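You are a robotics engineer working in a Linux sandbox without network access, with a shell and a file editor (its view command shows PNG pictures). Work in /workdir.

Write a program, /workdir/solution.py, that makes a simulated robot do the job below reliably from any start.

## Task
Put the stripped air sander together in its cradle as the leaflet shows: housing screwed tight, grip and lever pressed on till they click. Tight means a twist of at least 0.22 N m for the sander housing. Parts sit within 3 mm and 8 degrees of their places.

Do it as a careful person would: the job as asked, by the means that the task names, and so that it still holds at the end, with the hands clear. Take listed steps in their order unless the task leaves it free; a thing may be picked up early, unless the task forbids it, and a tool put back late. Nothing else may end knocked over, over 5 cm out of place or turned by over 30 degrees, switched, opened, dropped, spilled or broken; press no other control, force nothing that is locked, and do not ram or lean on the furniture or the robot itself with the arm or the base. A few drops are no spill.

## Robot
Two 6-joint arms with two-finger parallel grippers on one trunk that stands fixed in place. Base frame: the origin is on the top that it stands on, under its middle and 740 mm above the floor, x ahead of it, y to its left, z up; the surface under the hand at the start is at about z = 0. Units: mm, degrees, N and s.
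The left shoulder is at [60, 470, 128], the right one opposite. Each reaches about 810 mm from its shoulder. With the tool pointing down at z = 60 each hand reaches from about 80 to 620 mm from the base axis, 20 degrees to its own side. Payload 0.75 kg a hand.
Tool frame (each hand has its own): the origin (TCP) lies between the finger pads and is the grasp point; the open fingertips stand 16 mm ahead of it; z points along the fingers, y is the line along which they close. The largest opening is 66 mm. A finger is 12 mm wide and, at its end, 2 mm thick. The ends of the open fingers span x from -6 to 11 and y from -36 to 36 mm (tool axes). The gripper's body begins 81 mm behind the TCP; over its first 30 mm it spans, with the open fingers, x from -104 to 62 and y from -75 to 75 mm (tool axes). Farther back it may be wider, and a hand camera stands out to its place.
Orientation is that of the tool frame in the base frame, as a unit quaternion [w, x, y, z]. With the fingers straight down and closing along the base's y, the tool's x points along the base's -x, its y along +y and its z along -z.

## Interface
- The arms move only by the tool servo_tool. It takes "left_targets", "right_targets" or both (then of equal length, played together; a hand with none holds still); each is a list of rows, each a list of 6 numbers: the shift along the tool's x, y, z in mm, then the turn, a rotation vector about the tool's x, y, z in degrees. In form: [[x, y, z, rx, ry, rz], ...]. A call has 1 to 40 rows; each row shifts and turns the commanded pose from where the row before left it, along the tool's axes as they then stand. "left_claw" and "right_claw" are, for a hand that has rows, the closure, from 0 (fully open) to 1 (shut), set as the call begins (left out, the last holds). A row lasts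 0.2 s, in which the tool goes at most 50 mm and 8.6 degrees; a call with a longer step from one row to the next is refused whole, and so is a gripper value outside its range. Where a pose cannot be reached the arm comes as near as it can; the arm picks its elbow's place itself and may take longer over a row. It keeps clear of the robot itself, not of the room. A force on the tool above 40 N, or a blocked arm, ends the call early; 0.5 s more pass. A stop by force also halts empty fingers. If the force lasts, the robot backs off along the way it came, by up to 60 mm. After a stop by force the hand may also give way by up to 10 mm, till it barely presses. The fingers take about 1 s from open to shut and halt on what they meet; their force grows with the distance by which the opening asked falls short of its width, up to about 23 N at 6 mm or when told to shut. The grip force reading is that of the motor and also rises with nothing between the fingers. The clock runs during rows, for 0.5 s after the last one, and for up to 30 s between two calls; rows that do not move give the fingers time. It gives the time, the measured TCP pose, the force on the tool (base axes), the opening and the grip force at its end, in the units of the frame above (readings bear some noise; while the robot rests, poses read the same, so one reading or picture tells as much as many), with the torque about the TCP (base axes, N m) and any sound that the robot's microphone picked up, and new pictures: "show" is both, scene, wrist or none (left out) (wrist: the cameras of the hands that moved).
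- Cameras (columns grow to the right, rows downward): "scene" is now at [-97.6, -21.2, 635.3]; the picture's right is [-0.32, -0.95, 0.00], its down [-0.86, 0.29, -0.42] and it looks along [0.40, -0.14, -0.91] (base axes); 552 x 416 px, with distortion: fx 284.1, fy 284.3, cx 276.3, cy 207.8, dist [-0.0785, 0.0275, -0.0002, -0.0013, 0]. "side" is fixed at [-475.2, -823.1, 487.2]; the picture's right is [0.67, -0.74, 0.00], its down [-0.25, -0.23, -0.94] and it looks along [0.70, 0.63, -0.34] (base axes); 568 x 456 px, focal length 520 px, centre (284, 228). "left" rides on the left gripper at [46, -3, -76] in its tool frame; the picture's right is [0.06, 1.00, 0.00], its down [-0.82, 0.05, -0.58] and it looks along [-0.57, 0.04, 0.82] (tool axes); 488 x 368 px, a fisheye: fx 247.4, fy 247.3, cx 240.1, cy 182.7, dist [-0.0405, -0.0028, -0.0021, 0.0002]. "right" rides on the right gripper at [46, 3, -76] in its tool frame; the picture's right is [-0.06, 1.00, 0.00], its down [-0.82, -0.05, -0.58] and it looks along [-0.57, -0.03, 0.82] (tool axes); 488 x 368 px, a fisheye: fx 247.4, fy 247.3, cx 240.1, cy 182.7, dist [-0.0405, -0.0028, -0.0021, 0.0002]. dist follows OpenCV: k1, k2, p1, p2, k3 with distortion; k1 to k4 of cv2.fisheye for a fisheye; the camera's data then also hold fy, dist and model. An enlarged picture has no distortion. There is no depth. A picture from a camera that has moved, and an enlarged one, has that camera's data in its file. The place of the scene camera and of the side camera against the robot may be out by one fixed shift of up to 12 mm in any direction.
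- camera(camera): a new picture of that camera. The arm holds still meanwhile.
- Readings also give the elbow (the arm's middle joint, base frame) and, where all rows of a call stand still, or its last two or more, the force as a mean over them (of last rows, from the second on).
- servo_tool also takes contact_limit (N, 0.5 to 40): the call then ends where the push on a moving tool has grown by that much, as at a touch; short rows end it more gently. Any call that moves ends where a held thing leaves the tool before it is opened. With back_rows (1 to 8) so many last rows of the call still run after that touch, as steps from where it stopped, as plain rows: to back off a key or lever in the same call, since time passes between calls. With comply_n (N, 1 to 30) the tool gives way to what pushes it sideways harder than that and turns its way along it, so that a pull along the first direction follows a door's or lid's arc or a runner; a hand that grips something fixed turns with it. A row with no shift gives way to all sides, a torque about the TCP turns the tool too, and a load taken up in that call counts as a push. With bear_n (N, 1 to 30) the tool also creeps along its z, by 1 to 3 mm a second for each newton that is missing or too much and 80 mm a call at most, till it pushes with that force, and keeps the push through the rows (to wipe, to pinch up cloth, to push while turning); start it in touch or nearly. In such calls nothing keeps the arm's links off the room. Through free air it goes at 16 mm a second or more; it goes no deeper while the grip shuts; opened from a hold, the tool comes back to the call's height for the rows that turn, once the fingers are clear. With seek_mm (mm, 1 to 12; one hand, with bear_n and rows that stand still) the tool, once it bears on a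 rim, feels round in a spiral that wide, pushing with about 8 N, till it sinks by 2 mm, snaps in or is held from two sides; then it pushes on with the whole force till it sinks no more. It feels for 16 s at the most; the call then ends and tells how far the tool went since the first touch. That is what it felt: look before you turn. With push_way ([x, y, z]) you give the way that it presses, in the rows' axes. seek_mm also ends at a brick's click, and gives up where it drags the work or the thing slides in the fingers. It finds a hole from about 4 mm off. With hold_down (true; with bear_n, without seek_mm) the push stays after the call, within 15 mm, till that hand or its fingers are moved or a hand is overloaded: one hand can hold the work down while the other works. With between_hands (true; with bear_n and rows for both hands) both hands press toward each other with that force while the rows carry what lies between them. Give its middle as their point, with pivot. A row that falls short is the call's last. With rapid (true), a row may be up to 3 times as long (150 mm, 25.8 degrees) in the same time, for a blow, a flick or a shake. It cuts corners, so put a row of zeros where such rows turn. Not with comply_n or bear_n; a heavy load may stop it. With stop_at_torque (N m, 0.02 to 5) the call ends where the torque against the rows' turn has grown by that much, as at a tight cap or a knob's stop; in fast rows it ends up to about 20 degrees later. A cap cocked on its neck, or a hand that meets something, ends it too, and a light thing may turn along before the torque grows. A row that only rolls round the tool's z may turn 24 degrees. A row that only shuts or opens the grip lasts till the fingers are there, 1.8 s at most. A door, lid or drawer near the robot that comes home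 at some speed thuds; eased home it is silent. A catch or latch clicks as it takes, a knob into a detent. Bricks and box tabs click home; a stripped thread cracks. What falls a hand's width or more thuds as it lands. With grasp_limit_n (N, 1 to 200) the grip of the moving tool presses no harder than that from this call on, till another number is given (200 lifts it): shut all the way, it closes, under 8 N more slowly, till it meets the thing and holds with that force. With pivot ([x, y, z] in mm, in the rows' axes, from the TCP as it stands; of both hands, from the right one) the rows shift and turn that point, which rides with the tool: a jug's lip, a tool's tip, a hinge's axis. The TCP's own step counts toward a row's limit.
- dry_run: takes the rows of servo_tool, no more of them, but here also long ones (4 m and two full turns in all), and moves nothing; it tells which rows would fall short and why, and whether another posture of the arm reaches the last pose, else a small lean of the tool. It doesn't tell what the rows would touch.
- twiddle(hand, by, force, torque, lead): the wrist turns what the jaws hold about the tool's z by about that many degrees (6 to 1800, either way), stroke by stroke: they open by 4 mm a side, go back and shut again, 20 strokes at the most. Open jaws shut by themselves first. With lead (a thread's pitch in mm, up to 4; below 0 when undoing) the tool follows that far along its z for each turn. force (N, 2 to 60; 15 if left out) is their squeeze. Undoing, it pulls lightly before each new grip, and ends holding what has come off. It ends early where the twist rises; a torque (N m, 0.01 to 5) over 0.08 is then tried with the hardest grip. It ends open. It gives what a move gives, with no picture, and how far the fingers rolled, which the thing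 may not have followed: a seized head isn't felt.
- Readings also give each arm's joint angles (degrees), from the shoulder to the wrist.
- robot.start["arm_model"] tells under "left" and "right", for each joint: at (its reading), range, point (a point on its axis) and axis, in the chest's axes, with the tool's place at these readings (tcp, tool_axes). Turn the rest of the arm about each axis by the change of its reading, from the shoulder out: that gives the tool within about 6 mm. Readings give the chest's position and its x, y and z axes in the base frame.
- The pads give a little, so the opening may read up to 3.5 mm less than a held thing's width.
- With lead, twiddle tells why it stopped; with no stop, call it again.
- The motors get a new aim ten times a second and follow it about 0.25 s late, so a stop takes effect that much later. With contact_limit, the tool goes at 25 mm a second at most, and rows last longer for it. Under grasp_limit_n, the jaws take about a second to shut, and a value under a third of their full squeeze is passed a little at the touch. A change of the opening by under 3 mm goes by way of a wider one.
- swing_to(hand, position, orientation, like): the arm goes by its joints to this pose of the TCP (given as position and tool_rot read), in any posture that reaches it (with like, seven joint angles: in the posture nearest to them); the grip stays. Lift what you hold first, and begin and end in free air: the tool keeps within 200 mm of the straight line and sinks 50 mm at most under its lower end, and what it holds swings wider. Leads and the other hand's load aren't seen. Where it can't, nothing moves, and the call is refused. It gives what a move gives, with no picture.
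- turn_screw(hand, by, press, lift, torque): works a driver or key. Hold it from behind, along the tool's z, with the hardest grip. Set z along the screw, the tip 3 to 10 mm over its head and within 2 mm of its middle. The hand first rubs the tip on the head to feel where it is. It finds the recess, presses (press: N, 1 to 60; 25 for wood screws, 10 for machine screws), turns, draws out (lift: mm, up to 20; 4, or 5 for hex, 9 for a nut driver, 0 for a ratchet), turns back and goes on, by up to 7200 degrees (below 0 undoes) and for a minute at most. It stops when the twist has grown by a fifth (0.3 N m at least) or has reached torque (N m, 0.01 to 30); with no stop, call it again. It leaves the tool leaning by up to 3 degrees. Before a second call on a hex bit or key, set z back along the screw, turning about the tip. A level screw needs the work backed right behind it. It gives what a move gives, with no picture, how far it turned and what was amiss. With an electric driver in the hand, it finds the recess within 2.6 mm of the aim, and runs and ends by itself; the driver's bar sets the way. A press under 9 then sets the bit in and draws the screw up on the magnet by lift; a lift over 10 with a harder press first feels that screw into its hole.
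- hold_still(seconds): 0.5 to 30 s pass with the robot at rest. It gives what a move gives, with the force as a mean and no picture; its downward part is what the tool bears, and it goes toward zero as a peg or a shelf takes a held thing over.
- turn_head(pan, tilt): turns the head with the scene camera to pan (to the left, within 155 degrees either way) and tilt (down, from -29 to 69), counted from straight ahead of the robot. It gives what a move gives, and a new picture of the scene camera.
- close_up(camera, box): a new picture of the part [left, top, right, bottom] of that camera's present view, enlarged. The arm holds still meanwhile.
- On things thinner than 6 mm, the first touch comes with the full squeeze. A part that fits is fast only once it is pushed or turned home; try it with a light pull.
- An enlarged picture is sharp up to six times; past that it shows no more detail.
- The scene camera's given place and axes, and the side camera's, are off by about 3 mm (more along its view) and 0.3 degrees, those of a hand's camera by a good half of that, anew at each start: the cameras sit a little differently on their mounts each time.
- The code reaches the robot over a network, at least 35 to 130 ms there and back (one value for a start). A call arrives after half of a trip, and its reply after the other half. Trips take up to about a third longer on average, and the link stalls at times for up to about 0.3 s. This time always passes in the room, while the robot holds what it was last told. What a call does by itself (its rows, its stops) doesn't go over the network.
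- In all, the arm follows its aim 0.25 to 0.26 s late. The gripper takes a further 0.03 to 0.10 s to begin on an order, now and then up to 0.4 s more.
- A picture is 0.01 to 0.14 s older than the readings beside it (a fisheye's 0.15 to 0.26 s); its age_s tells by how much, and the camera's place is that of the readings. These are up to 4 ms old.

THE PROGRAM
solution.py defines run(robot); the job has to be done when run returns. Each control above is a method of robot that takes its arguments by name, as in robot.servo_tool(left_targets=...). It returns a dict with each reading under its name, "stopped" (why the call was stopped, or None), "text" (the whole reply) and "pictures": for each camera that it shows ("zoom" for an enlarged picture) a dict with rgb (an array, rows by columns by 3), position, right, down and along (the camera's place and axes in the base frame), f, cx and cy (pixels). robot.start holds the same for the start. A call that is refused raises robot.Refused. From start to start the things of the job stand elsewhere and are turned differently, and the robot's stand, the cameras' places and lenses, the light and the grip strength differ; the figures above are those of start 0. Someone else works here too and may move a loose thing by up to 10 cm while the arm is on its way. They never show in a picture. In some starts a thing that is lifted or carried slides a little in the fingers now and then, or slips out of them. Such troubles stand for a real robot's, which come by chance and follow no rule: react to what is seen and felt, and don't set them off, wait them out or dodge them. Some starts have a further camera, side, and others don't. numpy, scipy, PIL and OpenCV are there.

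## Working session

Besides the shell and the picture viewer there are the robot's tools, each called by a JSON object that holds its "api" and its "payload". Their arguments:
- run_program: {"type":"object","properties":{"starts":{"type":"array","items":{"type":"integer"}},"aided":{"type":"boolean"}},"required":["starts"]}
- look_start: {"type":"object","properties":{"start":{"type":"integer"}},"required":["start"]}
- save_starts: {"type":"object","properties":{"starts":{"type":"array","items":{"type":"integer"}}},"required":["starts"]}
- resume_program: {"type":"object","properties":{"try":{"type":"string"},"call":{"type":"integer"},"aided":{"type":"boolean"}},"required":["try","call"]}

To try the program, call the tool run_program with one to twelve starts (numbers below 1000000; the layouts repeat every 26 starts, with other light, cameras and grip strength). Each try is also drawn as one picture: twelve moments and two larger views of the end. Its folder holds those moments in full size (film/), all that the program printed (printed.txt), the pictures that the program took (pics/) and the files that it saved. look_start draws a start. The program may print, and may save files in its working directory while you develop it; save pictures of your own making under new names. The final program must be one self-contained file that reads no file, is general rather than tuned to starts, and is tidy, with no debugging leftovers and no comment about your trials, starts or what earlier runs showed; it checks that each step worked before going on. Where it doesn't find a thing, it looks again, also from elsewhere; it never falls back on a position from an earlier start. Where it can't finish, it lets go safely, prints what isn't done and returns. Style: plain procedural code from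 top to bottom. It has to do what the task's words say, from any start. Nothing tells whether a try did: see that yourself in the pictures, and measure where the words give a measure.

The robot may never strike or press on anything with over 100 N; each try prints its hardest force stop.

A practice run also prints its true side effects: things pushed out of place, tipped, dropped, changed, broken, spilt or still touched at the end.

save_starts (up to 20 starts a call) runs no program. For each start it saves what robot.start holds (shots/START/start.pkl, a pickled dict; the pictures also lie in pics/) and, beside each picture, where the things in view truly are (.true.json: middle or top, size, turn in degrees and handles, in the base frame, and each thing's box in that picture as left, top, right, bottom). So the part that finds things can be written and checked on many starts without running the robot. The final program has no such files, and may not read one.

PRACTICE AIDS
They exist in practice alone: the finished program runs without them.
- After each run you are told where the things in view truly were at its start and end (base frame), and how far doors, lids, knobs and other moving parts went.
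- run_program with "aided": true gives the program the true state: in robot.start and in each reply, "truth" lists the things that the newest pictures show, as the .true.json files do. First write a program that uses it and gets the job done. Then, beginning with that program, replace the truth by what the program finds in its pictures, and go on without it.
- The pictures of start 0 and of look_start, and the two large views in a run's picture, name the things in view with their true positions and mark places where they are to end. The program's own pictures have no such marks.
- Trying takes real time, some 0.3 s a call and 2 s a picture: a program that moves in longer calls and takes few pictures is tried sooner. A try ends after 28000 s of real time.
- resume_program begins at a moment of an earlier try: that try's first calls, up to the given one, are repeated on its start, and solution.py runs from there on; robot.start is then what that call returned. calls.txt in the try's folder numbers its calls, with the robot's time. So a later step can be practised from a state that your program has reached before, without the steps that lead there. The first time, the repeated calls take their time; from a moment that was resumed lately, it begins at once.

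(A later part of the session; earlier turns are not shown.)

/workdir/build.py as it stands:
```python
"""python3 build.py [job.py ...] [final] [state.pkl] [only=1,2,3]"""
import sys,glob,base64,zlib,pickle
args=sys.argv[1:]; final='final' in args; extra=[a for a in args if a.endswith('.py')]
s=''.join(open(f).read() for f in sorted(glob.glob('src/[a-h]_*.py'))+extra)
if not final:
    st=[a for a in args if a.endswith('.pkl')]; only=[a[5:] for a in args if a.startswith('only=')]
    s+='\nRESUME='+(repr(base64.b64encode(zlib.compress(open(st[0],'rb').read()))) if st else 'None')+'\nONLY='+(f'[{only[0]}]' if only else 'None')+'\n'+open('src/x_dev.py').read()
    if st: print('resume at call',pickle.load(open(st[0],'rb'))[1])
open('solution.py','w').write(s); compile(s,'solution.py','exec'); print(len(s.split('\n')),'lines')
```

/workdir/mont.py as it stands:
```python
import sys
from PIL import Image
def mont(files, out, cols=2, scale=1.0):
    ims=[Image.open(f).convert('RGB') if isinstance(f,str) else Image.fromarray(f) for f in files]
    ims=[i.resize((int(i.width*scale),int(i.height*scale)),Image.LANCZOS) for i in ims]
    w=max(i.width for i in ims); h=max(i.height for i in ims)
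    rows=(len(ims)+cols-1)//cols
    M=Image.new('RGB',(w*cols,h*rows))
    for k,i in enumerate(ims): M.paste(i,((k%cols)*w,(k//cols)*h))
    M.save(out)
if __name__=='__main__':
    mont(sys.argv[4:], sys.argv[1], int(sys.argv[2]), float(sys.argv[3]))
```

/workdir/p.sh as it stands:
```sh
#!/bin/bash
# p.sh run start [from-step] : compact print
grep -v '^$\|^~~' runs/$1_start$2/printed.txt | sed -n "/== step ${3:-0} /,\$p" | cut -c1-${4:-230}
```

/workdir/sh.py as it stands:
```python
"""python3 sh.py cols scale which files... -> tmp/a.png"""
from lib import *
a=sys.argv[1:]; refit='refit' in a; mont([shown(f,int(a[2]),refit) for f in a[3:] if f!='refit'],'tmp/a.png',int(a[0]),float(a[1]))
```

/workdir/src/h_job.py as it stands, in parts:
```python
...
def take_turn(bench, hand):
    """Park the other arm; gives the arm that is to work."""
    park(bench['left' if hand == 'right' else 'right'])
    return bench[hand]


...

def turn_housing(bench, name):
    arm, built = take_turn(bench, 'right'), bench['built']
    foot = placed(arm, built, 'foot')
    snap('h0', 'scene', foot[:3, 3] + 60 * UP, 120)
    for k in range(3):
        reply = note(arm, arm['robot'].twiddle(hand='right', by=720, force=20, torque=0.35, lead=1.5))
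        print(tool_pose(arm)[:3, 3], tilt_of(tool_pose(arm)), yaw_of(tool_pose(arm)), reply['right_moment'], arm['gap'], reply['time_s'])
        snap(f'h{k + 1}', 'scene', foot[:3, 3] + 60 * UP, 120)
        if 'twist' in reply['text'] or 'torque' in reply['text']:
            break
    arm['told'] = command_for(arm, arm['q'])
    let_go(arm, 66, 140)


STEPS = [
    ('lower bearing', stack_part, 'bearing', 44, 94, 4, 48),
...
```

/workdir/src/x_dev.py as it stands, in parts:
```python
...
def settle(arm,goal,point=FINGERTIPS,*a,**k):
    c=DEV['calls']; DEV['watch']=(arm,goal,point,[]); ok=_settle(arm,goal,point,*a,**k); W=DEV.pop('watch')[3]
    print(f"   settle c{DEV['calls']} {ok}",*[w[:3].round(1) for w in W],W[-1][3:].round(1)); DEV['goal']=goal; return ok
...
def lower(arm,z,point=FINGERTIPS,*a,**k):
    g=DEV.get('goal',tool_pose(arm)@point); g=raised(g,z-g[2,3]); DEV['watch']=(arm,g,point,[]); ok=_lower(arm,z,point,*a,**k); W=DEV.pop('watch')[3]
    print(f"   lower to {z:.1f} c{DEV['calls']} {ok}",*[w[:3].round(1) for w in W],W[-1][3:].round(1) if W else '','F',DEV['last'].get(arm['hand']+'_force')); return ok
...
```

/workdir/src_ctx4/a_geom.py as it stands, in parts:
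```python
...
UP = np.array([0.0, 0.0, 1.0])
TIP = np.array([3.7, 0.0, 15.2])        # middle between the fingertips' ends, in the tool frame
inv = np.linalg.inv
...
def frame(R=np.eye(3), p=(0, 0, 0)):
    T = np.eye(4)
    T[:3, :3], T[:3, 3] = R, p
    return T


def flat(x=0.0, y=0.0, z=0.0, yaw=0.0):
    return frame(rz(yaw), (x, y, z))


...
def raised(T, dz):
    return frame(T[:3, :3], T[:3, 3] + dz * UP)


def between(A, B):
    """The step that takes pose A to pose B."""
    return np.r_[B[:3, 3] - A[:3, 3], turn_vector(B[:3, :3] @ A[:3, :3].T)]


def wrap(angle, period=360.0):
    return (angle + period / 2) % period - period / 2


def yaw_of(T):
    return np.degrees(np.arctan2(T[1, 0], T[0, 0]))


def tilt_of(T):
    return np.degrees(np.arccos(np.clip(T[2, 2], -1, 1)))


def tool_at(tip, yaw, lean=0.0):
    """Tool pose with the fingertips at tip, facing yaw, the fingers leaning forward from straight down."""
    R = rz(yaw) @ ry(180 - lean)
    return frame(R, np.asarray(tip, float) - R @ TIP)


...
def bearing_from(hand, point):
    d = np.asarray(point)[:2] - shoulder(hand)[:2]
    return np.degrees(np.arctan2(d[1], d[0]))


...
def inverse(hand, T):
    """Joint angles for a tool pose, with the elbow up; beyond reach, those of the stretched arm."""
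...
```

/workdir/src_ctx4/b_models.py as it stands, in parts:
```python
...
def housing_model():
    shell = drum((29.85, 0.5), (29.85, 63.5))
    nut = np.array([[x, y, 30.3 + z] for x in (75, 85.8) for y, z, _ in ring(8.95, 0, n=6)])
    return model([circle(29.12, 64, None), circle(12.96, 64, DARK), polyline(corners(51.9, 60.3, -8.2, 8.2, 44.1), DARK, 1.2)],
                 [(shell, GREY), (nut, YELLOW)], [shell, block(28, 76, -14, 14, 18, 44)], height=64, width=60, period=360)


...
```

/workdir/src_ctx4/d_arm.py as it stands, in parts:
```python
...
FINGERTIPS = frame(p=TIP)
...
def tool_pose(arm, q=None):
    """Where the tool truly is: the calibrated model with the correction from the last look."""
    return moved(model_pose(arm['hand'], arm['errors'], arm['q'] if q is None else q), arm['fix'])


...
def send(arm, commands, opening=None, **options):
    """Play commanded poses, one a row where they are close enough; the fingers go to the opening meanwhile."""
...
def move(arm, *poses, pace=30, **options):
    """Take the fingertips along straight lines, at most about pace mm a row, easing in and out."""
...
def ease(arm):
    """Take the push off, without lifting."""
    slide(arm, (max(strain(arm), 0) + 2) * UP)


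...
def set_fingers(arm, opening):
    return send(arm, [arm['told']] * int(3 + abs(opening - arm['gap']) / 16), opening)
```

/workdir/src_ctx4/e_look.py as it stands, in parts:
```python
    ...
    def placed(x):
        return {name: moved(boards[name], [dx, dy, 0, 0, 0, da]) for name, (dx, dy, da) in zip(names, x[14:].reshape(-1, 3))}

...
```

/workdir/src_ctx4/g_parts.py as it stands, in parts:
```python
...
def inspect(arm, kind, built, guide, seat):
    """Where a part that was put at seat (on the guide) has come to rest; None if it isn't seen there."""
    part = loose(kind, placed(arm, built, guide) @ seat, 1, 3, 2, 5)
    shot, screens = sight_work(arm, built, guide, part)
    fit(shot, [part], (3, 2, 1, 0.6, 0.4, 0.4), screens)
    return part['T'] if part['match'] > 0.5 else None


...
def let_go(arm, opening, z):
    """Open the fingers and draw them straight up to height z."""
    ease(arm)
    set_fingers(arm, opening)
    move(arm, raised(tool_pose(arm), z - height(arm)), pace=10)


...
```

{"api": "run_program", "payload": {"starts": [0,2]}}

```text
start 0: the program ran to its end; ended at 272 s after 103 calls; force stops 0; side effects: none; picture: runs/026_start0/film.png
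truly, at the start (base frame, mm): ball bearing middle [185.0, 88.0, 22.0], turned -105.0 degrees; ball bearing middle [205.0, 165.0, 22.0], turned -105.0 degrees; bronze end plate middle [226.0, 242.0, 23.0], turned -75.0 degrees; motor cylinder middle [283.0, 145.0, 29.0], turned -80.0 degrees; slotted rotor middle [262.0, 67.0, 29.0], turned -95.0 degrees; bronze end plate middle [303.0, 222.0, 23.0], turned -145.0 degrees; rotor vane middle [94.0, -171.0, 21.0], turned -122.0 degrees; sander housing middle [336.0, -309.0, 32.0], turned -68.0 degrees; palm grip middle [340.0, -458.0, 24.0], turned -84.0 degrees; paddle lever middle [272.0, -464.0, 36.0], turned -84.0 degrees; lever rest middle [310.0, -461.0, 28.0], turned -84.0 degrees; leaflet middle [550.0, -410.0, 133.0], turned -100.0 degrees; sander foot middle [220.0, -87.0, 47.0], turned -90.0 degrees; vane holder middle [60.0, -225.0, 9.0], turned -122.0 degrees
truly, at the end (base frame, mm): ball bearing middle [185.0, 88.0, 22.0], turned -105.0 degrees; ball bearing middle [205.0, 165.0, 22.0], turned -105.0 degrees; bronze end plate middle [226.0, 242.0, 23.0], turned -75.0 degrees; motor cylinder middle [283.0, 145.0, 29.0], turned -80.0 degrees; slotted rotor middle [262.0, 67.0, 29.0], turned -95.0 degrees; bronze end plate middle [303.0, 222.0, 23.0], turned -145.0 degrees; rotor vane middle [94.0, -171.0, 21.0], turned -122.0 degrees; rotor vane middle [77.0, -198.0, 21.0], turned -122.0 degrees; rotor vane middle [60.0, -225.0, 21.0], turned -122.0 degrees; sander housing middle [245.0, -110.0, 74.0], turned -21.0 degrees; palm grip middle [340.0, -458.0, 24.0], turned -84.0 degrees; paddle lever middle [272.0, -464.0, 36.0], turned -84.0 degrees; sander foot middle [219.0, -88.0, 47.0], turned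 -90.0 degrees; vane holder middle [60.0, -225.0, 9.0], turned -122.0 degrees; motor parts board middle [244.0, 155.0, 9.0], turned -105.0 degrees; lever rest middle [310.0, -461.0, 28.0], turned -84.0 degrees
.6 -0.8  2.6] [-0.4 -0.2  0.2] [-0.2  0.1  0.3]
   lower to 42.0 c89 False [-0.4  0.1 51.6] [-0.1  0.5 48.6] [ 0.2  0.6 45.3] [ 0.3  0.3 42.2] [ 0.1 -0.5 38.4] [ 0.3 -0.  35. ] [ 0.6  0.5 30.9] [ 0.6  0.3 27.2] [ 0.6  0.4 23.6] [ 0.7  0.  21. ] [ 0.9  0.1 17.4] [ 0.8  0.1 14.2] [ 0.9 -0.2 10.2] [1.1 0.5 6.4] [ 0.5 -0.7  2.5] [ 0.6 -0.4  2.3] [ 0.4 -0.2  2.1] [ 0.4 -0.2  2. ] [0.5 0.1 2.1] [ 0.  -0.1  0.3] F [-0.1, -0.8, 11.9]
held at [219.57 -96.82  44.08] -90.52291233469815 strain 5.297683417823947
== step 12 at call 89 t 112.9
   <twiddle c92> | fingers rolled: 330.0 | strokes: 5
[218.98 -96.54 100.84] 179.1989416817015 97.96625101090757 [0.09, 0.07, -0.01] 65.9 172.7
   <twiddle c95> | fingers rolled: 362.0 | strokes: 5
[223.   -97.98 103.97] 178.42640270489056 69.86845545925172 [0.09, -0.03, 0.04] 65.9 241.4
   <twiddle c98> | stopped: the force on the tool changed by as much as was asked; the commanded pose is now the measured one | fingers rolled: 0.0 | strokes: 0
[220.91 -98.18 121.07] 178.31625048379644 -109.8869021788684 [0.07, 0.04, 0.0] 65.9 267.1
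real time 322 calls 103

start 2: the program ran to its end; ended at 214 s after 103 calls; force stops 0; side effects: none; picture: runs/026_start2/film.png
truly, at the start (base frame, mm): ball bearing middle [243.0, 101.0, 22.0], turned -101.0 degrees; ball bearing middle [258.0, 180.0, 22.0], turned -101.0 degrees; bronze end plate middle [273.0, 258.0, 23.0], turned -71.0 degrees; motor cylinder middle [337.0, 165.0, 29.0], turned -76.0 degrees; slotted rotor middle [322.0, 86.0, 29.0], turned -91.0 degrees; bronze end plate middle [352.0, 243.0, 23.0], turned -141.0 degrees; rotor vane middle [210.0, -234.0, 21.0], turned -99.0 degrees; rotor vane middle [205.0, -266.0, 21.0], turned -99.0 degrees; rotor vane middle [201.0, -298.0, 21.0], turned -99.0 degrees; rotor vane middle [196.0, -329.0, 21.0], turned -99.0 degrees; rotor vane middle [191.0, -361.0, 21.0], turned -99.0 degrees; sander housing middle [397.0, -249.0, 32.0], turned -112.0 degrees; palm grip middle [404.0, -448.0, 24.0], turned -78.0 degrees; paddle lever middle [338.0, -461.0, 36.0], turned -78.0 degrees; lever rest middle [375.0, -454.0, 28.0], turned -78.0 degrees; leaflet middle [583.0, -495.0, 133.0], turned -83.0 degrees
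truly, at the end (base frame, mm): ball bearing middle [243.0, 101.0, 22.0], turned -101.0 degrees; ball bearing middle [258.0, 180.0, 22.0], turned -101.0 degrees; bronze end plate middle [273.0, 258.0, 23.0], turned -71.0 degrees; motor cylinder middle [337.0, 165.0, 29.0], turned -76.0 degrees; slotted rotor middle [322.0, 86.0, 29.0], turned -91.0 degrees; bronze end plate middle [352.0, 243.0, 23.0], turned -141.0 degrees; rotor vane middle [210.0, -234.0, 21.0], turned -99.0 degrees; rotor vane middle [205.0, -266.0, 21.0], turned -99.0 degrees; rotor vane middle [201.0, -298.0, 21.0], turned -99.0 degrees; rotor vane middle [196.0, -329.0, 21.0], turned -99.0 degrees; rotor vane middle [191.0, -361.0, 21.0], turned -99.0 degrees; sander housing middle [261.0, -126.0, 75.0], turned -111.0 degrees; palm grip middle [404.0, -448.0, 24.0], turned -78.0 degrees; paddle lever middle [338.0, -461.0, 36.0], turned -78.0 degrees; sander foot middle [271.0, -87.0, 47.0], turned -90.0 degrees; vane holder middle [201.0, -298.0, 9.0], turned -99.0 degrees
  0.4]
   lower to 42.0 c89 False [-0.4 -0.1 52.5] [-0.3 -0.3 49.3] [-0.3 -0.4 45.4] [-0.  -0.2 41.6] [ 0.  -0.2 38.3] [ 0.2 -0.1 35.7] [-0.4 -1.1 31.4] [-0.1 -0.7 28.3] [-0.  -0.6 25.4] [-0.5 -1.2 21.7] [-0.4 -1.7 18.6] [-0.4 -1.4 14.5] [-0.4 -1.4 10.9] [-0.5 -1.5  7.5] [-0.3 -1.2  4.1] [ 0.2 -0.9  2.6] [ 0.4 -0.7  2.5] [ 0.5 -0.6  2.4] [-0.1 -0.1  0.2] F [-1.6, -1.8, 12.3]
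held at [ 259.83 -101.08   44.42] -140.1182804220618 strain 4.1806102024974905
== step 12 at call 89 t 109.8
   <twiddle c92> | fingers rolled: 333.0 | strokes: 6
[264.36 -99.57  97.68] 178.88630478725554 63.75648011261187 [0.03, -0.05, 0.04] 66.1 178.4
   <twiddle c95> | stopped: the force on the tool changed by as much as was asked; the commanded pose is now the measured one | fingers rolled: 0.0 | strokes: 0
[263.89 -94.53 122.16] 178.25720066475424 178.76958611906167 [0.07, 0.01, 0.02] 66.1 203.8
   <twiddle c98> | fingers rolled: 0.0 | strokes: 0 | stopped: the jaws are shut, and hold nothing
[263.29 -94.73 122.86] 177.85262908557056 178.14801661567466 [-0.04, 0.06, -0.01] 0.0 207.9
real time 268 calls 103
```

```bash
cd /workdir && ./p.sh 026 0 11 330; python3 mont.py tmp/a.png 4 0.7 runs/026_start0/h[0-3].png runs/026_start2/h[0-3].png; tail -20 runs/026_start0/calls.txt | cut -c1-250
```

```text
== step 11 at call 39 t 49.0
   [f016_housing c52]  housing m0.78/428 [ 1.48 -0.25 -0.42  0.    0.   -1.73]
   [f017_housing c55]  housing m0.88/415 [-0.29  0.77 -0.89  0.    0.    0.04]
   settle c56 True [0.3 0.8 3.7] [ 0.2 -0.2  0.1]
   lower to 48.7 c61 True [-0.3  0.2 20. ] [ 0.7  0.8 11.8] [-0.8 -0.3  2.7] [-0.7 -0.2  1.5] [-0.3 -0.1  0.4] [ 0.2 -0.2  0. ] F [0.5, 0.9, 2.0]
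   gap 59.6
   [f018_foot c68] [ 0.17 -0.07  0.01 -0.03 -0.02  0.  ] cradle m1.00/93  foot m0.69/54 [-0.04 -0.07  0.    0.    0.    0.  ]
   [f019_housing c68]  housing m0.65/410 [-2.12 -0.59  0.25  0.22  0.42  0.59]
   [f020_housing c68]  housing m0.16/388 [-0.18  1.46  1.25  1.24 -0.73  2.52]
   [f021_housing c68]  housing m0.21/364 [-0.79 -0.35 -1.03  0.43 -1.29  0.81]
   [f022_housing c68]  housing m0.66/410 [-2.04 -0.61  5.21  0.19  0.36  0.57]
   [f023_housing c68]  housing m0.50/410 [-1.63 -0.51 -4.57  0.32 -0.03  0.4 ]
   [f024_housing c68]  housing m0.65/410 [-0.62  3.05  0.26  0.18  0.47  0.61]
   [f025_housing c68]  housing m0.65/410 [-3.58 -4.25  0.26  0.25  0.33  0.56]
   [f026_housing c68]  housing m0.13/387 [-0.74  0.85 -0.88  0.76 -0.42 -0.67]
   [f027_housing c68]  housing m0.21/365 [-0.94 -0.94  1.75 -1.3  -0.46  0.58]
   [f028_housing c68]  housing m0.16/367 [-0.58  0.18 -0.61  1.91  0.27  0.7 ]
   [f029_housing c68]  housing m0.12/435 [ 0.07  0.37 -1.02 -0.47 -0.86 -0.2 ]
   [f030_housing c68]  housing m0.21/354 [ 0.02  1.97  1.6   2.39 -1.7  -0.57]
   [f031_housing c68]  housing m0.29/409 [-1.24 -2.04 -0.97 -3.76  0.12  1.36]
   [f032_housing c68]  housing m0.44/413 [ 2.77  1.99  2.85 -1.02 -1.82 -0.8 ]
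   [f033_housing c68]  housing m0.59/409 [-0.68  2.95 -4.69  0.1   0.52  0.59]
   [f034_housing c68]  housing m0.20/408 [-0.87  1.01  0.51  4.04 -0.9   2.73]
   [f035_housing c68]  housing m0.14/435 [-0.82 -1.5  -0.12 -0.21 -0.89  0.42]
   [f036_housing c68]  housing m0.28/405 [-0.01 -1.49  2.33  2.15 -1.76 -0.06]
   [f037_housing c68]  housing m0.08/393 [ 0.16 -0.47  0.25  1.71  0.35  1.17]
   [f038_housing c68]  housing m0.17/360 [ 0.09  0.12  0.22  0.22 -0.98  0.6 ]
   [f039_housing c68]  housing m0.24/410 [-1.22 -0.61  2.7  -3.42  0.83  1.15]
   [f040_housing c68]  housing m0.24/348 [ 0.47 -0.06 -1.22  1.26 -2.47 -0.94]
   [f041_housing c68]  housing m0.21/359 [-0.1  -0.98 -1.3  -1.53  0.8   0.26]
   [f042_housing c68]  housing m0.21/416 [ 0.76  2.15  2.67  0.43 -1.91  1.67]
   [f043_housing c68]  housing m0.15/365 [-0.57 -0.44 -0.9   0.71 -1.12 -0.12]
   [f044_housing c68]  housing m0.07/387 [ 0.58  0.12  0.09  2.   -0.61  1.08]
   [f045_housing c68]  housing m0.19/364 [-0.39  0.07 -1.51  2.07 -1.77  0.17]
   held [-0.77  0.22 65.17] [-0.39 -0.92 -0.  ]
   settle c70 True [ 0.6 -0.8  2.6] [-0.4 -0.2  0.2] [-0.2  0.1  0.3]
   lower to 42.0 c89 False [-0.4  0.1 51.6] [-0.1  0.5 48.6] [ 0.2  0.6 45.3] [ 0.3  0.3 42.2] [ 0.1 -0.5 38.4] [ 0.3 -0.  35. ] [ 0.6  0.5 30.9] [ 0.6  0.3 27.2] [ 0.6  0.4 23.6] [ 0.7  0.  21. ] [ 0.9  0.1 17.4] [ 0.8  0.1 14.2] [ 0.9 -0.2 10.2] [1.1 0.5 6.4] [ 0.5 -0.7  2.5] [ 0.6 -0.4  2.3] [ 0.4 -0.2  2.1] [ 0.4 -0.2  2. ] 
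held at [219.57 -96.82  44.08] -90.52291233469815 strain 5.297683417823947
== step 12 at call 89 t 112.9
   <twiddle c92> | fingers rolled: 330.0 | strokes: 5
[218.98 -96.54 100.84] 179.1989416817015 97.96625101090757 [0.09, 0.07, -0.01] 65.9 172.7
   <twiddle c95> | fingers rolled: 362.0 | strokes: 5
[223.   -97.98 103.97] 178.42640270489056 69.86845545925172 [0.09, -0.03, 0.04] 65.9 241.4
   <twiddle c98> | stopped: the force on the tool changed by as much as was asked; the commanded pose is now the measured one | fingers rolled: 0.0 | strokes: 0
[220.91 -98.18 121.07] 178.31625048379644 -109.8869021788684 [0.07, 0.04, 0.0] 65.9 267.1
real time 322 calls 103
                                                                                                                                                                                                                                                                                                                                          
84 106.9 s servo_tool
85 108.1 s servo_tool
86 109.3 s servo_tool
87 110.5 s servo_tool
88 111.7 s servo_tool
89 112.9 s servo_tool
90 113.0 s camera
91 113.0 s close_up
92 172.7 s twiddle
93 172.8 s camera
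94 172.8 s close_up
95 241.4 s twiddle
96 241.5 s camera
97 241.6 s close_up
98 267.1 s twiddle
99 267.2 s camera
100 267.3 s close_up
101 268.4 s servo_tool
102 269.6 s servo_tool
103 271.6 s servo_tool
```

View /workdir/tmp/a.png

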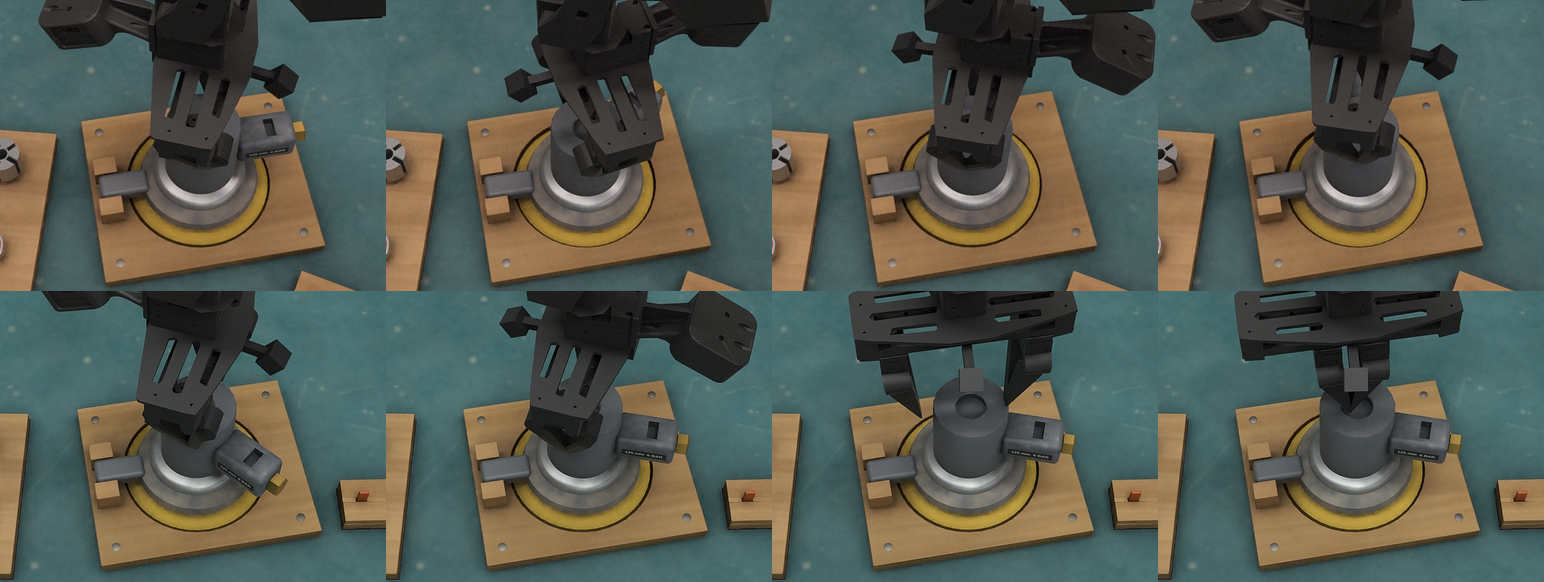

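```bash
cd /workdir && python3 sh.py 3 1 -1 runs/026_start0/f017_housing.pkl runs/026_start0/f019_housing.pkl runs/026_start0/f018_foot.pkl && python3 - <<'E'
s=open('src/h_job.py').read()
a=s.index('def turn_housing'); b=s.index('STEPS = [')
s=s[:a]+'''def roll(arm, angle, pace, **options):
    count = int(abs(angle) / pace) + 1
    return send(arm, [arm['told'] @ flat(z=1.5 * a / 360, yaw=a) for a in np.r_[1:count + 1, count] * angle / count], **options)


def turn_housing(bench, name):
    arm, built = take_turn(bench, 'right'), bench['built']
    total = 0
    for stroke in range(6):
        tight = False
        while arm['q'][5] < 140 and not tight:
            q6 = arm['q'][5]
            reply = roll(arm, 30, 4, stop_at_torque=0.15)
            total += arm['q'][5] - q6
            T = tool_pose(arm) @ arm['held']
            print(f"roll {total:.0f} q6 {arm['q'][5]:.1f} lag {wrap(inverse('right', arm['told'])[5] - arm['q'][5]):.2f}", T[:3, 3], f'yaw {yaw_of(T):.1f} tilt {tilt_of(T):.1f}', reply['right_moment'], reply['right_force'], arm['gap'], reply['right_grasp_force'])
            tight = reply['stopped']
        if tight:
            for _ in range(10):
                reply = roll(arm, 1.2, 1)
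                T = tool_pose(arm) @ arm['held']
                print(f"fine q6 {arm['q'][5]:.1f} lag {wrap(inverse('right', arm['told'])[5] - arm['q'][5]):.2f}", T[:3, 3], f'yaw {yaw_of(T):.1f} tilt {tilt_of(T):.1f}', reply['right_moment'], reply['right_force'], arm['gap'], reply['right_grasp_force'])
                if abs(reply['right_moment'][2]) > 0.4:
                    break
            arm['told'] = arm['told'] @ flat()
        built['housing'] = ('housing', inv(arm['places']['cradle']) @ T)
        let_go(arm, 66, 128)
        foot = placed(arm, built, 'foot')
        seat = flat(z=T[2, 3], yaw=yaw_of(T) - yaw_of(foot))
        R = tool_at([0, 0, 0], bearing_from('right', foot[:3, 3]) + (0 if tight else 130))[:3, :3]
        over = frame(R, foot[:3, 3] + (128 + TIP[2]) * UP)
        move(arm, over)
        built.pop('housing')
        T = inspect(arm, 'housing', built, 'foot', seat)
        foot = placed(arm, built, 'foot')
        print('housing at', between(foot @ seat, T), between(foot, T))
        built['housing'] = ('housing', inv(arm['places']['cradle']) @ T)
        if tight:
            return
        goal = frame(R, T[:3, 3] + (64 - 14 + TIP[2]) * UP) @ FINGERTIPS
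        settle(arm, raised(goal, 22))
        lower(arm, goal[2, 3])
        ease(arm)
        set_fingers(arm, 0)
        arm['held'] = inv(tool_pose(arm)) @ T


'''+s[b:]
open('src/h_job.py','w').write(s)
E
python3 build.py runs/026_start0/state_12.pkl only=12
```

```text
resume at call 89
1238 lines
```

View /workdir/tmp/a.png

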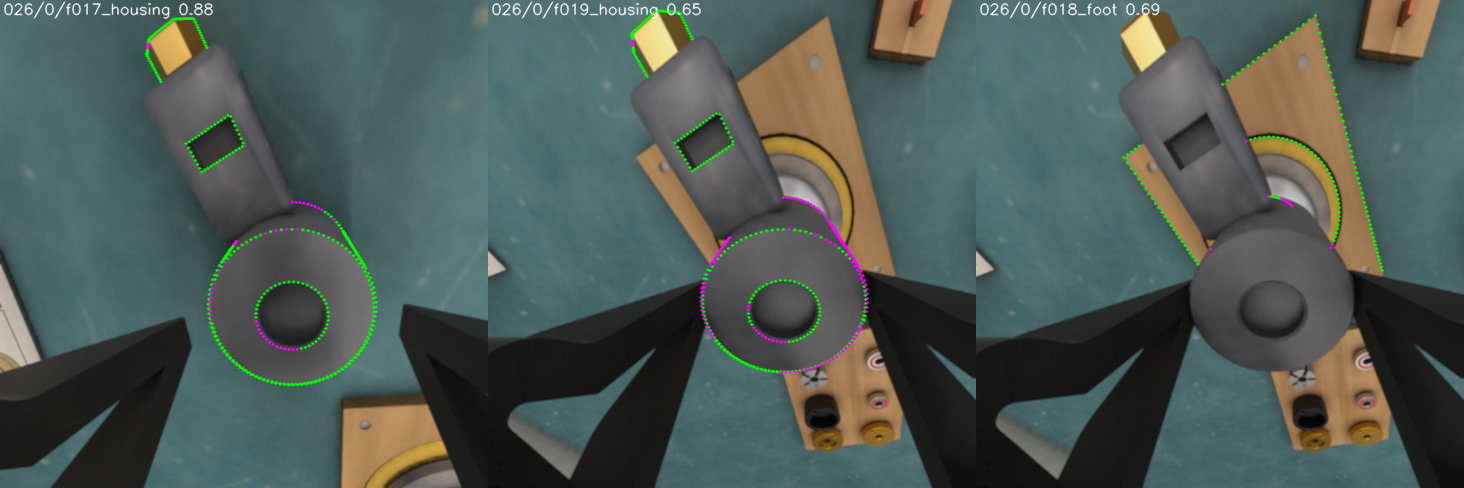

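```bash
cd /workdir && sed -i 's/\[(shell, GREY), (nut, YELLOW)\]/[(shell, None), (nut, YELLOW)]/' src/b_models.py && grep -n GREY src/*.py; python3 build.py runs/026_start0/state_12.pkl only=12
```

```text
src/b_models.py:12:GREY = (0.9, -0.8, 0.0, 0)
resume at call 89
1238 lines
```

{"api": "resume_program", "payload": {"try": "runs/026_start0", "call": 89}}

```text
start 0: the program ran to its end; ended at 350 s after 117 calls; force stops 0; side effects: none; picture: runs/027_start0/film.png
truly, at the start (base frame, mm): ball bearing middle [185.0, 88.0, 22.0], turned -105.0 degrees; ball bearing middle [205.0, 165.0, 22.0], turned -105.0 degrees; bronze end plate middle [226.0, 242.0, 23.0], turned -75.0 degrees; motor cylinder middle [283.0, 145.0, 29.0], turned -80.0 degrees; slotted rotor middle [262.0, 67.0, 29.0], turned -95.0 degrees; bronze end plate middle [303.0, 222.0, 23.0], turned -145.0 degrees; rotor vane middle [94.0, -171.0, 21.0], turned -122.0 degrees; sander housing middle [336.0, -309.0, 32.0], turned -68.0 degrees; palm grip middle [340.0, -458.0, 24.0], turned -84.0 degrees; paddle lever middle [272.0, -464.0, 36.0], turned -84.0 degrees; lever rest middle [310.0, -461.0, 28.0], turned -84.0 degrees; leaflet middle [550.0, -410.0, 133.0], turned -100.0 degrees; sander foot middle [220.0, -87.0, 47.0], turned -90.0 degrees; vane holder middle [60.0, -225.0, 9.0], turned -122.0 degrees
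truly, at the end (base frame, mm): ball bearing middle [185.0, 88.0, 22.0], turned -105.0 degrees; ball bearing middle [205.0, 165.0, 22.0], turned -105.0 degrees; bronze end plate middle [226.0, 242.0, 23.0], turned -75.0 degrees; motor cylinder middle [283.0, 145.0, 29.0], turned -80.0 degrees; slotted rotor middle [262.0, 67.0, 29.0], turned -95.0 degrees; bronze end plate middle [303.0, 222.0, 23.0], turned -145.0 degrees; rotor vane middle [94.0, -171.0, 21.0], turned -122.0 degrees; rotor vane middle [77.0, -198.0, 21.0], turned -122.0 degrees; sander housing middle [224.0, -128.0, 72.0], turned -81.0 degrees; palm grip middle [340.0, -458.0, 24.0], turned -84.0 degrees; paddle lever middle [272.0, -464.0, 36.0], turned -84.0 degrees; sander foot middle [219.0, -88.0, 47.0], turned -91.0 degrees; vane holder middle [60.0, -225.0, 9.0], turned -122.0 degrees; motor parts board middle [244.0, 155.0, 9.0], turned -105.0 degrees; lever rest middle [310.0, -461.0, 28.0], turned -84.0 degrees; leaflet middle [550.0, -410.0, 133.0], turned -100.0 degrees
-114.1 lag 1.80 [219.42 -97.51  39.57] yaw -73.6 tilt 0.5 [-0.35, -0.04, 0.28] [1.1, 0.8, 1.5] 59.6 23.0
fine q6 -112.6 lag 1.50 [219.22 -97.61  39.59] yaw -75.1 tilt 0.5 [0.15, -0.13, 0.26] [-0.2, -2.5, -2.7] 59.6 23.0
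fine q6 -111.2 lag 1.30 [218.74 -97.55  39.58] yaw -76.5 tilt 0.4 [-0.23, 0.12, 0.31] [0.0, 0.9, 4.3] 59.6 22.8
fine q6 -110.0 lag 1.30 [218.74 -97.54  39.58] yaw -77.7 tilt 0.4 [-0.19, 0.14, 0.33] [0.1, 0.8, 1.6] 59.6 22.9
fine q6 -108.9 lag 1.40 [218.92 -97.28  39.57] yaw -78.7 tilt 0.5 [-0.26, 0.11, 0.34] [1.0, 1.7, 4.0] 59.6 22.9
fine q6 -107.6 lag 1.30 [218.95 -97.38  39.63] yaw -79.9 tilt 0.6 [-0.11, 0.16, 0.33] [0.9, 1.5, 2.4] 59.6 22.7
fine q6 -106.8 lag 1.70 [218.86 -97.37  39.62] yaw -80.7 tilt 0.6 [-0.33, 0.01, 0.43] [0.9, 1.7, 3.4] 59.6 23.1
   [f009_foot c206] [ 0.33 -0.34 -0.27 -0.03  0.04  0.01] cradle m0.96/127  foot m0.94/62 [-0.93  0.02  0.    0.    0.    0.11]
   [f010_housing c206]  housing m0.92/389 [-1.18  0.34 -0.12  0.15 -0.05  0.14]
housing at [-0.25  0.32 -0.12  0.16 -0.05  0.03] [-0.25  0.32 39.5   0.15 -0.06  8.46]
real time 304 calls 206
```

```bash
cd /workdir && ./p.sh 027 0 12 200
```

```text
== step 12 at call 89 t 0
roll 30 q6 29.7 lag 0.66 [220.18 -96.45  43.69] yaw -120.0 tilt 0.4 [-0.22, -0.06, 0.1] [-0.1, 1.4, 10.4] 59.2 22.6
roll 60 q6 59.8 lag 0.56 [220.31 -96.45  43.4 ] yaw -150.1 tilt 0.4 [-0.28, 0.02, 0.13] [-1.0, -0.9, 7.9] 59.2 22.9
roll 90 q6 89.6 lag 0.76 [220.39 -96.16  42.81] yaw 180.0 tilt 0.5 [-0.2, 0.03, 0.1] [0.6, 1.0, 9.5] 59.2 22.5
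roll 120 q6 120.1 lag 0.26 [220.58 -96.43  42.68] yaw 149.6 tilt 0.7 [0.02, -0.07, 0.14] [-1.0, -2.2, 7.1] 59.2 22.5
roll 150 q6 149.8 lag 0.56 [220.53 -96.77  42.42] yaw 119.9 tilt 0.6 [0.03, -0.09, 0.12] [-2.0, -2.4, 6.0] 59.2 22.7
   [f001_foot c102] [-0.05  0.36  0.18  0.03  0.01 -0.03] cradle m0.98/114  foot m0.87/83 [ 0.52 -0.54  0.    0.    0.    0.33]
   [f002_housing c102]  housing m0.92/359 [ 0.53 -0.6   1.09 -0.11 -0.23  1.84]
housing at [ 0.01 -0.06  1.09 -0.11 -0.23  1.51] [   0.01   -0.06   43.51    0.26   -0.22 -148.91]
   settle c104 True [1.5 0.2 3.8] [-0.1  0.1  0.2] [ 0.1 -0.3  0.1]
   lower to 93.5 c108 True [-0.4 -0.7 14.2] [-0.1 -0.4  6.4] [0.2 0.2 1.4] [ 0.2 -0.4 -0. ] [ 0.1 -0.4  0.2] F [-0.7, -0.1, 2.0]
roll 179 q6 -100.9 lag 0.35 [219.64 -97.85  43.51] yaw 92.3 tilt 0.3 [0.0, 0.08, 0.09] [-0.9, 1.4, 0.1] 59.6 22.9
roll 209 q6 -71.0 lag 0.45 [219.38 -98.06  43.52] yaw 62.4 tilt 0.3 [0.0, 0.13, 0.07] [-0.5, 2.1, 1.1] 59.6 22.7
roll 239 q6 -40.9 lag 0.35 [219.01 -98.11  43.53] yaw 32.3 tilt 0.3 [-0.02, 0.25, 0.1] [0.8, 1.9, 1.3] 59.6 23.2
roll 269 q6 -11.0 lag 0.45 [218.44 -97.82  43.47] yaw 2.4 tilt 0.1 [-0.02, 0.28, 0.1] [0.4, 2.2, 1.5] 59.6 22.9
roll 299 q6 19.2 lag 0.25 [218.3  -97.33  43.29] yaw -28.0 tilt 0.0 [0.13, 0.24, 0.11] [-0.1, 1.5, 0.5] 59.6 22.9
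roll 329 q6 49.3 lag 0.15 [218.33 -96.81  43.38] yaw -58.1 tilt 0.1 [0.14, 0.19, 0.06] [1.0, 1.8, -0.4] 59.6 23.1
roll 359 q6 78.8 lag 0.66 [218.62 -96.44  43.09] yaw -87.6 tilt 0.2 [0.15, -0.1, 0.08] [0.1, 1.7, 0.0] 59.6 22.8
roll 389 q6 108.8 lag 0.66 [219.34 -96.61  42.63] yaw -117.6 tilt 0.2 [0.13, -0.21, 0.13] [0.3, 1.1, -0.4] 59.6 23.1
roll 419 q6 139.1 lag 0.36 [219.47 -96.81  42.54] yaw -147.9 tilt 0.2 [0.17, -0.03, 0.09] [-0.5, 1.1, 0.3] 59.6 22.8
roll 449 q6 169.1 lag 0.36 [219.62 -96.6   42.35] yaw -177.8 tilt 0.2 [-0.03, 0.31, 0.12] [2.9, 4.5, 3.2] 59.6 22.8
   [f003_foot c128] [ 0.18 -0.28 -0.02 -0.01  0.01 -0.01] cradle m1.00/122  foot m0.90/89 [-0.04 -0.03  0.    0.    0.    0.29]
   [f004_housing c128]  housing m0.88/415 [ 0.04  0.05 -0.11  0.06 -0.26 -0.06]
housing at [ 0.08  0.07 -0.11  0.06 -0.26 -0.35] [  0.08   0.07  42.24   0.25  -0.16 -88.79]
   settle c130 True [ 1.2 -0.8  3.6] [0.3 0.1 0.1] [-0.1 -0.2  0.3]
   lower to 92.2 c135 True [ 0.2 -0.  15. ] [ 0.1 -0.2  6.1] [ 0.4 -0.1  2.5] [0.5 0.2 1. ] [0.6 0.5 0.2] [ 0.  -0.3  0.3] F [-0.3, 0.9, 2.2]
roll 479 q6 -100.5 lag 0.13 [219.66 -97.35  42.06] yaw 152.1 tilt 0.4 [-0.21, 0.19, 0.05] [-0.3, 0.9, 2.7] 59.6 22.9
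roll 509 q6 -70.9 lag 0.53 [219.64 -97.55  41.94] yaw 122.6 tilt 0.6 [0.19, 0.05, 0.07] [-1.0, 0.0, -0.1] 59.6 23.2
roll 539 q6 -40.7 lag 0.33 [219.44 -97.56  41.85] yaw 92.4 tilt 0.7 [-0.24, 0.33, 0.09] [0.7, 1.2, 2.6] 59.6 23.0
roll 569 q6 -10.9 lag 0.53 [219.14 -97.45  41.51] yaw 62.5 tilt 0.6 [-0.01, 0.37, 0.08] [1.3, 2.7, 1.9] 59.6 23.0
roll 599 q6 19.3 lag 0.33 [219.12 -97.21  41.49] yaw 32.3 tilt 0.6 [0.36, 0.21, 0.09] [-0.4, -0.1, 0.4] 59.6 22.0
roll 629 q6 49.3 lag 0.33 [219.19 -97.11  41.32] yaw 2.3 tilt 0.6 [0.43, 0.09, 0.1] [0.6, 0.3, -0.7] 59.6 22.9
roll 659 q6 79.2 lag 0.43 [219.23 -97.12  41.14] yaw -27.6 tilt 0.5 [0.12, 0.02, 0.11] [0.2, 1.0, 3.1] 59.6 22.3
roll 689 q6 109.4 lag 0.23 [219.37 -97.18  40.98] yaw -57.8 tilt 0.4 [-0.23, 0.25, 0.09] [2.2, 3.8, 2.9] 59.6 22.9
roll 719 q6 139.3 lag 0.33 [219.4  -97.28  40.88] yaw -87.7 tilt 0.3 [-0.09, 0.27, 0.12] [0.2, 0.8, 2.0] 59.6 22.6
roll 749 q6 169.0 lag 0.63 [219.42 -97.33  40.88] yaw -117.4 tilt 0.2 [-0.03, 0.3, 0.15] [-0.3, -0.2, 0.7] 59.6 22.8
   [f005_foot c155] [-0.34 -0.01  0.13  0.01 -0.08  0.09] cradle m0.99/109  foot m0.89/90 [-0.09 -0.02  0.    0.    0.    0.03]
   [f006_housing c155]  housing m0.89/367 [-0.16  0.09  0.19  0.17 -0.25  0.04]
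housing at [-0.07  0.11  0.19  0.17 -0.25  0.02] [ -0.07   0.11  41.07   0.22  -0.2  -28.28]
   settle c157 True [ 1.4 -0.7  2.9] [0.6 0.4 2. ] [-0.  -0.2  0.3]
   lower to 91.1 c161 True [ 1.2  0.9 16.3] [0.7 0.3 7.8] [1.  0.9 1.3] [ 0.9  0.6 -0.7] [ 0.  -0.2  0.3] F [0.6, 0.8, 1.2]
roll 778 q6 -100.9 lag 0.56 [219.56 -97.49  40.83] yaw -146.9 tilt 0.6 [-0.3, 0.22, 0.09] [0.6, 3.2, 3.6] 59.2 23.2
roll 808 q6 -70.8 lag 0.46 [219.48 -97.64  40.69] yaw -177.0 tilt 0.7 [-0.28, 0.33, 0.12] [1.0, 2.8, 4.8] 59.2 22.7
roll 838 q6 -41.1 lag 0.76 [219.27 -98.    40.74] yaw 153.2 tilt 0.8 [-0.2, 0.36, 0.11] [1.4, 3.4, 4.6] 59.2 22.8
roll 868 q6 -10.9 lag 0.56 [218.99 -97.84  40.75] yaw 123.0 tilt 0.8 [0.11, 0.28, 0.15] [-0.6, -0.1, 2.1] 59.2 23.4
roll 898 q6 18.8 lag 0.86 [218.59 -97.39  40.51] yaw 93.3 tilt 0.8 [0.16, 0.19, 0.07] [-0.7, -0.2, 0.4] 59.2 23.5
roll 928 q6 49.2 lag 0.46 [218.47 -97.06  40.43] yaw 62.8 tilt 0.7 [0.48, 0.02, 0.12] [-1.1, -2.1, -0.3] 59.2 23.4
roll 958 q6 79.1 lag 0.56 [218.29 -97.06  40.18] yaw 32.9 tilt 0.8 [0.37, 0.02, 0.09] [-1.2, -0.7, 0.7] 59.2 23.4
roll 988 q6 109.2 lag 0.46 [218.54 -97.14  40.1 ] yaw 2.8 tilt 0.7 [0.29, -0.1, 0.09] [-0.4, -0.9, 0.6] 59.2 23.4
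roll 1018 q6 139.3 lag 0.36 [218.7  -97.08  39.91] yaw -27.2 tilt 0.5 [0.23, -0.13, 0.09] [-1.6, -0.7, -0.5] 59.2 23.1
roll 1049 q6 169.4 lag 0.26 [218.82 -96.98  39.81] yaw -57.3 tilt 0.4 [0.23, 0.26, 0.11] [0.2, 1.8, 0.5] 59.2 22.7
   [f007_foot c181] [-0.03 -0.14 -0.04 -0.    0.02 -0.09] cradle m0.99/111  foot m0.88/74 [-0.1   0.01  0.    0.    0.   -0.08]
   [f008_housing c181]  housing m0.85/404 [-0.14  0.06  0.04  0.08 -0.34 -0.05]
housing at [-0.04  0.05  0.04  0.08 -0.34  0.02] [-0.04  0.05 39.85 -0.01 -0.35 31.78]
   settle c183 True [ 0.7 -0.3  3.5] [-0.1  0.6  1.4] [ 0.1 -0.4  0.3]
   lower to 89.9 c187 True [ 0.6  1.1 15.6] [ 0.3 -0.1  6.9] [ 0.7 -0.   1.5] [ 0.9  0.5 -0.1] [ 0.1 -0.4  0.2] F [0.4, 1.2, 2.4]
   <servo_tool c190> | stopped in row 5 (right hand): the torque grew by the amount asked; the commanded pose is now the measured one
roll 1063 q6 -115.9 lag 0.00 [219.31 -97.54  39.65] yaw -71.9 tilt 0.4 [0.11, 0.04, -0.1] [-0.1, -0.9, -2.0] 59.6 22.9
fine q6 -115.7 lag 1.00 [219.61 -97.5   39.66] yaw -72.0 tilt 0.5 [0.02, 0.08, 0.16] [0.2, -1.1, -0.4] 59.6 22.7
fine q6 -115.2 lag 1.70 [219.51 -97.51  39.57] yaw -72.5 tilt 0.5 [-0.25, -0.07, 0.27] [0.4, 1.2, 1.0] 59.6 22.9
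fine q6 -114.1 lag 1.80 [219.42 -97.51  39.57] yaw -73.6 tilt 0.5 [-0.35, -0.04, 0.28] [1.1, 0.8, 1.5] 59.6 23.0
fine q6 -112.6 lag 1.50 [219.22 -97.61  39.59] yaw -75.1 tilt 0.5 [0.15, -0.13, 0.26] [-0.2, -2.5, -2.7] 59.6 23.0
fine q6 -111.2 lag 1.30 [218.74 -97.55  39.58] yaw -76.5 tilt 0.4 [-0.23, 0.12, 0.31] [0.0, 0.9, 4.3] 59.6 22.8
fine q6 -110.0 lag 1.30 [218.74 -97.54  39.58] yaw -77.7 tilt 0.4 [-0.19, 0.14, 0.33] [0.1, 0.8, 1.6] 59.6 22.9
fine q6 -108.9 lag 1.40 [218.92 -97.28  39.57] yaw -78.7 tilt 0.5 [-0.26, 0.11, 0.34] [1.0, 1.7, 4.0] 59.6 22.9
fine q6 -107.6 lag 1.30 [218.95 -97.38  39.63] yaw -79.9 tilt 0.6 [-0.11, 0.16, 0.33] [0.9, 1.5, 2.4] 59.6 22.7
fine q6 -106.8 lag 1.70 [218.86 -97.37  39.62] yaw -80.7 tilt 0.6 [-0.33, 0.01, 0.43] [0.9, 1.7, 3.4] 59.6 23.1
   [f009_foot c206] [ 0.33 -0.34 -0.27 -0.03  0.04  0.01] cradle m0.96/127  foot m0.94/62 [-0.93  0.02  0.    0.    0.    0.11]
   [f010_housing c206]  housing m0.92/389 [-1.18  0.34 -0.12  0.15 -0.05  0.14]
housing at [-0.25  0.32 -0.12  0.16 -0.05  0.03] [-0.25  0.32 39.5   0.15 -0.06  8.46]
real time 304 calls 206
                                                                                                                                                                                                        
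```

```bash
cd /workdir && sed -i '/^GREY = /d' src/b_models.py && python3 - <<'E'
s=open('src/h_job.py').read()
s=s.replace("""            for _ in range(10):
                reply = roll(arm, 1.2, 1)""","""            for _ in range(30):
                reply = roll(arm, 2, 1)""").replace("> 0.4:","> 0.85:").replace("roll(arm, 30, 4, stop_at_torque=0.15)","roll(arm, 30, 8, stop_at_torque=0.15)")
open('src/h_job.py','w').write(s)
E
python3 build.py runs/026_start2/state_12.pkl only=12
```

```text
resume at call 89
1237 lines
```

{"api": "resume_program", "payload": {"try": "runs/026_start2", "call": 89}}

```text
start 2: the program ran to its end; ended at 344 s after 139 calls; force stops 0; side effects: none; picture: runs/028_start2/film.png
truly, at the start (base frame, mm): ball bearing middle [243.0, 101.0, 22.0], turned -101.0 degrees; ball bearing middle [258.0, 180.0, 22.0], turned -101.0 degrees; bronze end plate middle [273.0, 258.0, 23.0], turned -71.0 degrees; motor cylinder middle [337.0, 165.0, 29.0], turned -76.0 degrees; slotted rotor middle [322.0, 86.0, 29.0], turned -91.0 degrees; bronze end plate middle [352.0, 243.0, 23.0], turned -141.0 degrees; rotor vane middle [210.0, -234.0, 21.0], turned -99.0 degrees; rotor vane middle [205.0, -266.0, 21.0], turned -99.0 degrees; rotor vane middle [201.0, -298.0, 21.0], turned -99.0 degrees; rotor vane middle [196.0, -329.0, 21.0], turned -99.0 degrees; rotor vane middle [191.0, -361.0, 21.0], turned -99.0 degrees; sander housing middle [397.0, -249.0, 32.0], turned -112.0 degrees; palm grip middle [404.0, -448.0, 24.0], turned -78.0 degrees; paddle lever middle [338.0, -461.0, 36.0], turned -78.0 degrees; lever rest middle [375.0, -454.0, 28.0], turned -78.0 degrees; leaflet middle [583.0, -495.0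, 133.0], turned -83.0 degrees
truly, at the end (base frame, mm): ball bearing middle [243.0, 101.0, 22.0], turned -101.0 degrees; ball bearing middle [258.0, 180.0, 22.0], turned -101.0 degrees; bronze end plate middle [273.0, 258.0, 23.0], turned -71.0 degrees; motor cylinder middle [337.0, 165.0, 29.0], turned -76.0 degrees; slotted rotor middle [322.0, 86.0, 29.0], turned -91.0 degrees; bronze end plate middle [352.0, 243.0, 23.0], turned -141.0 degrees; rotor vane middle [210.0, -234.0, 21.0], turned -99.0 degrees; sander housing middle [248.0, -117.0, 72.0], turned -141.0 degrees; palm grip middle [404.0, -448.0, 24.0], turned -78.0 degrees; paddle lever middle [338.0, -461.0, 36.0], turned -78.0 degrees; sander foot middle [270.0, -87.0, 47.0], turned -91.0 degrees; vane holder middle [201.0, -298.0, 9.0], turned -99.0 degrees; motor parts board middle [297.0, 172.0, 9.0], turned -101.0 degrees; lever rest middle [375.0, -454.0, 28.0], turned -78.0 degrees
07.46   40.13] yaw -171.6 tilt 1.4 [-0.03, 0.04, 0.44] [0.5, -4.7, 3.1] 57.8 23.4
fine q6 -67.2 lag 1.90 [ 265.47 -108.43   40.05] yaw -173.4 tilt 1.6 [-0.07, 0.04, 0.5] [1.1, -5.6, 2.4] 57.4 22.9
fine q6 -64.4 lag 1.10 [ 265.77 -110.09   40.11] yaw -176.5 tilt 1.7 [-0.1, 0.0, 0.24] [-2.1, -8.0, 1.4] 56.6 26.4
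fine q6 -63.2 lag 1.90 [ 265.71 -110.15   40.53] yaw -177.7 tilt 1.7 [-0.16, 0.2, 0.56] [1.5, -5.9, 6.2] 56.2 25.9
fine q6 -61.0 lag 1.70 [ 266.18 -110.49   41.38] yaw -179.8 tilt 1.7 [-0.27, 0.2, 0.36] [0.8, -5.0, 7.3] 55.5 23.6
fine q6 -58.8 lag 1.50 [ 265.99 -110.82   42.08] yaw 178.0 tilt 1.7 [-0.07, 0.03, 0.36] [-2.8, -10.8, 3.7] 54.7 27.8
fine q6 -56.7 lag 1.40 [ 266.05 -110.74   42.85] yaw 175.9 tilt 1.7 [-0.21, 0.21, 0.25] [0.2, -7.3, 8.3] 54.0 25.4
   [f009_foot c228] [ 0.04  0.14 -0.02 -0.02  0.03 -0.04] cradle m0.92/118  foot m0.75/59 [-1.1   1.42  0.    0.    0.    0.03]
   [f010_housing c228]  housing m0.71/389 [-1.08  0.96 -2.67 -0.29 -0.06 -0.8 ]
housing at [ 0.02 -0.46 -2.67 -0.29 -0.06 -0.84] [  0.02  -0.46  40.18  -0.17  -0.29 -94.93]
real time 351 calls 228
```

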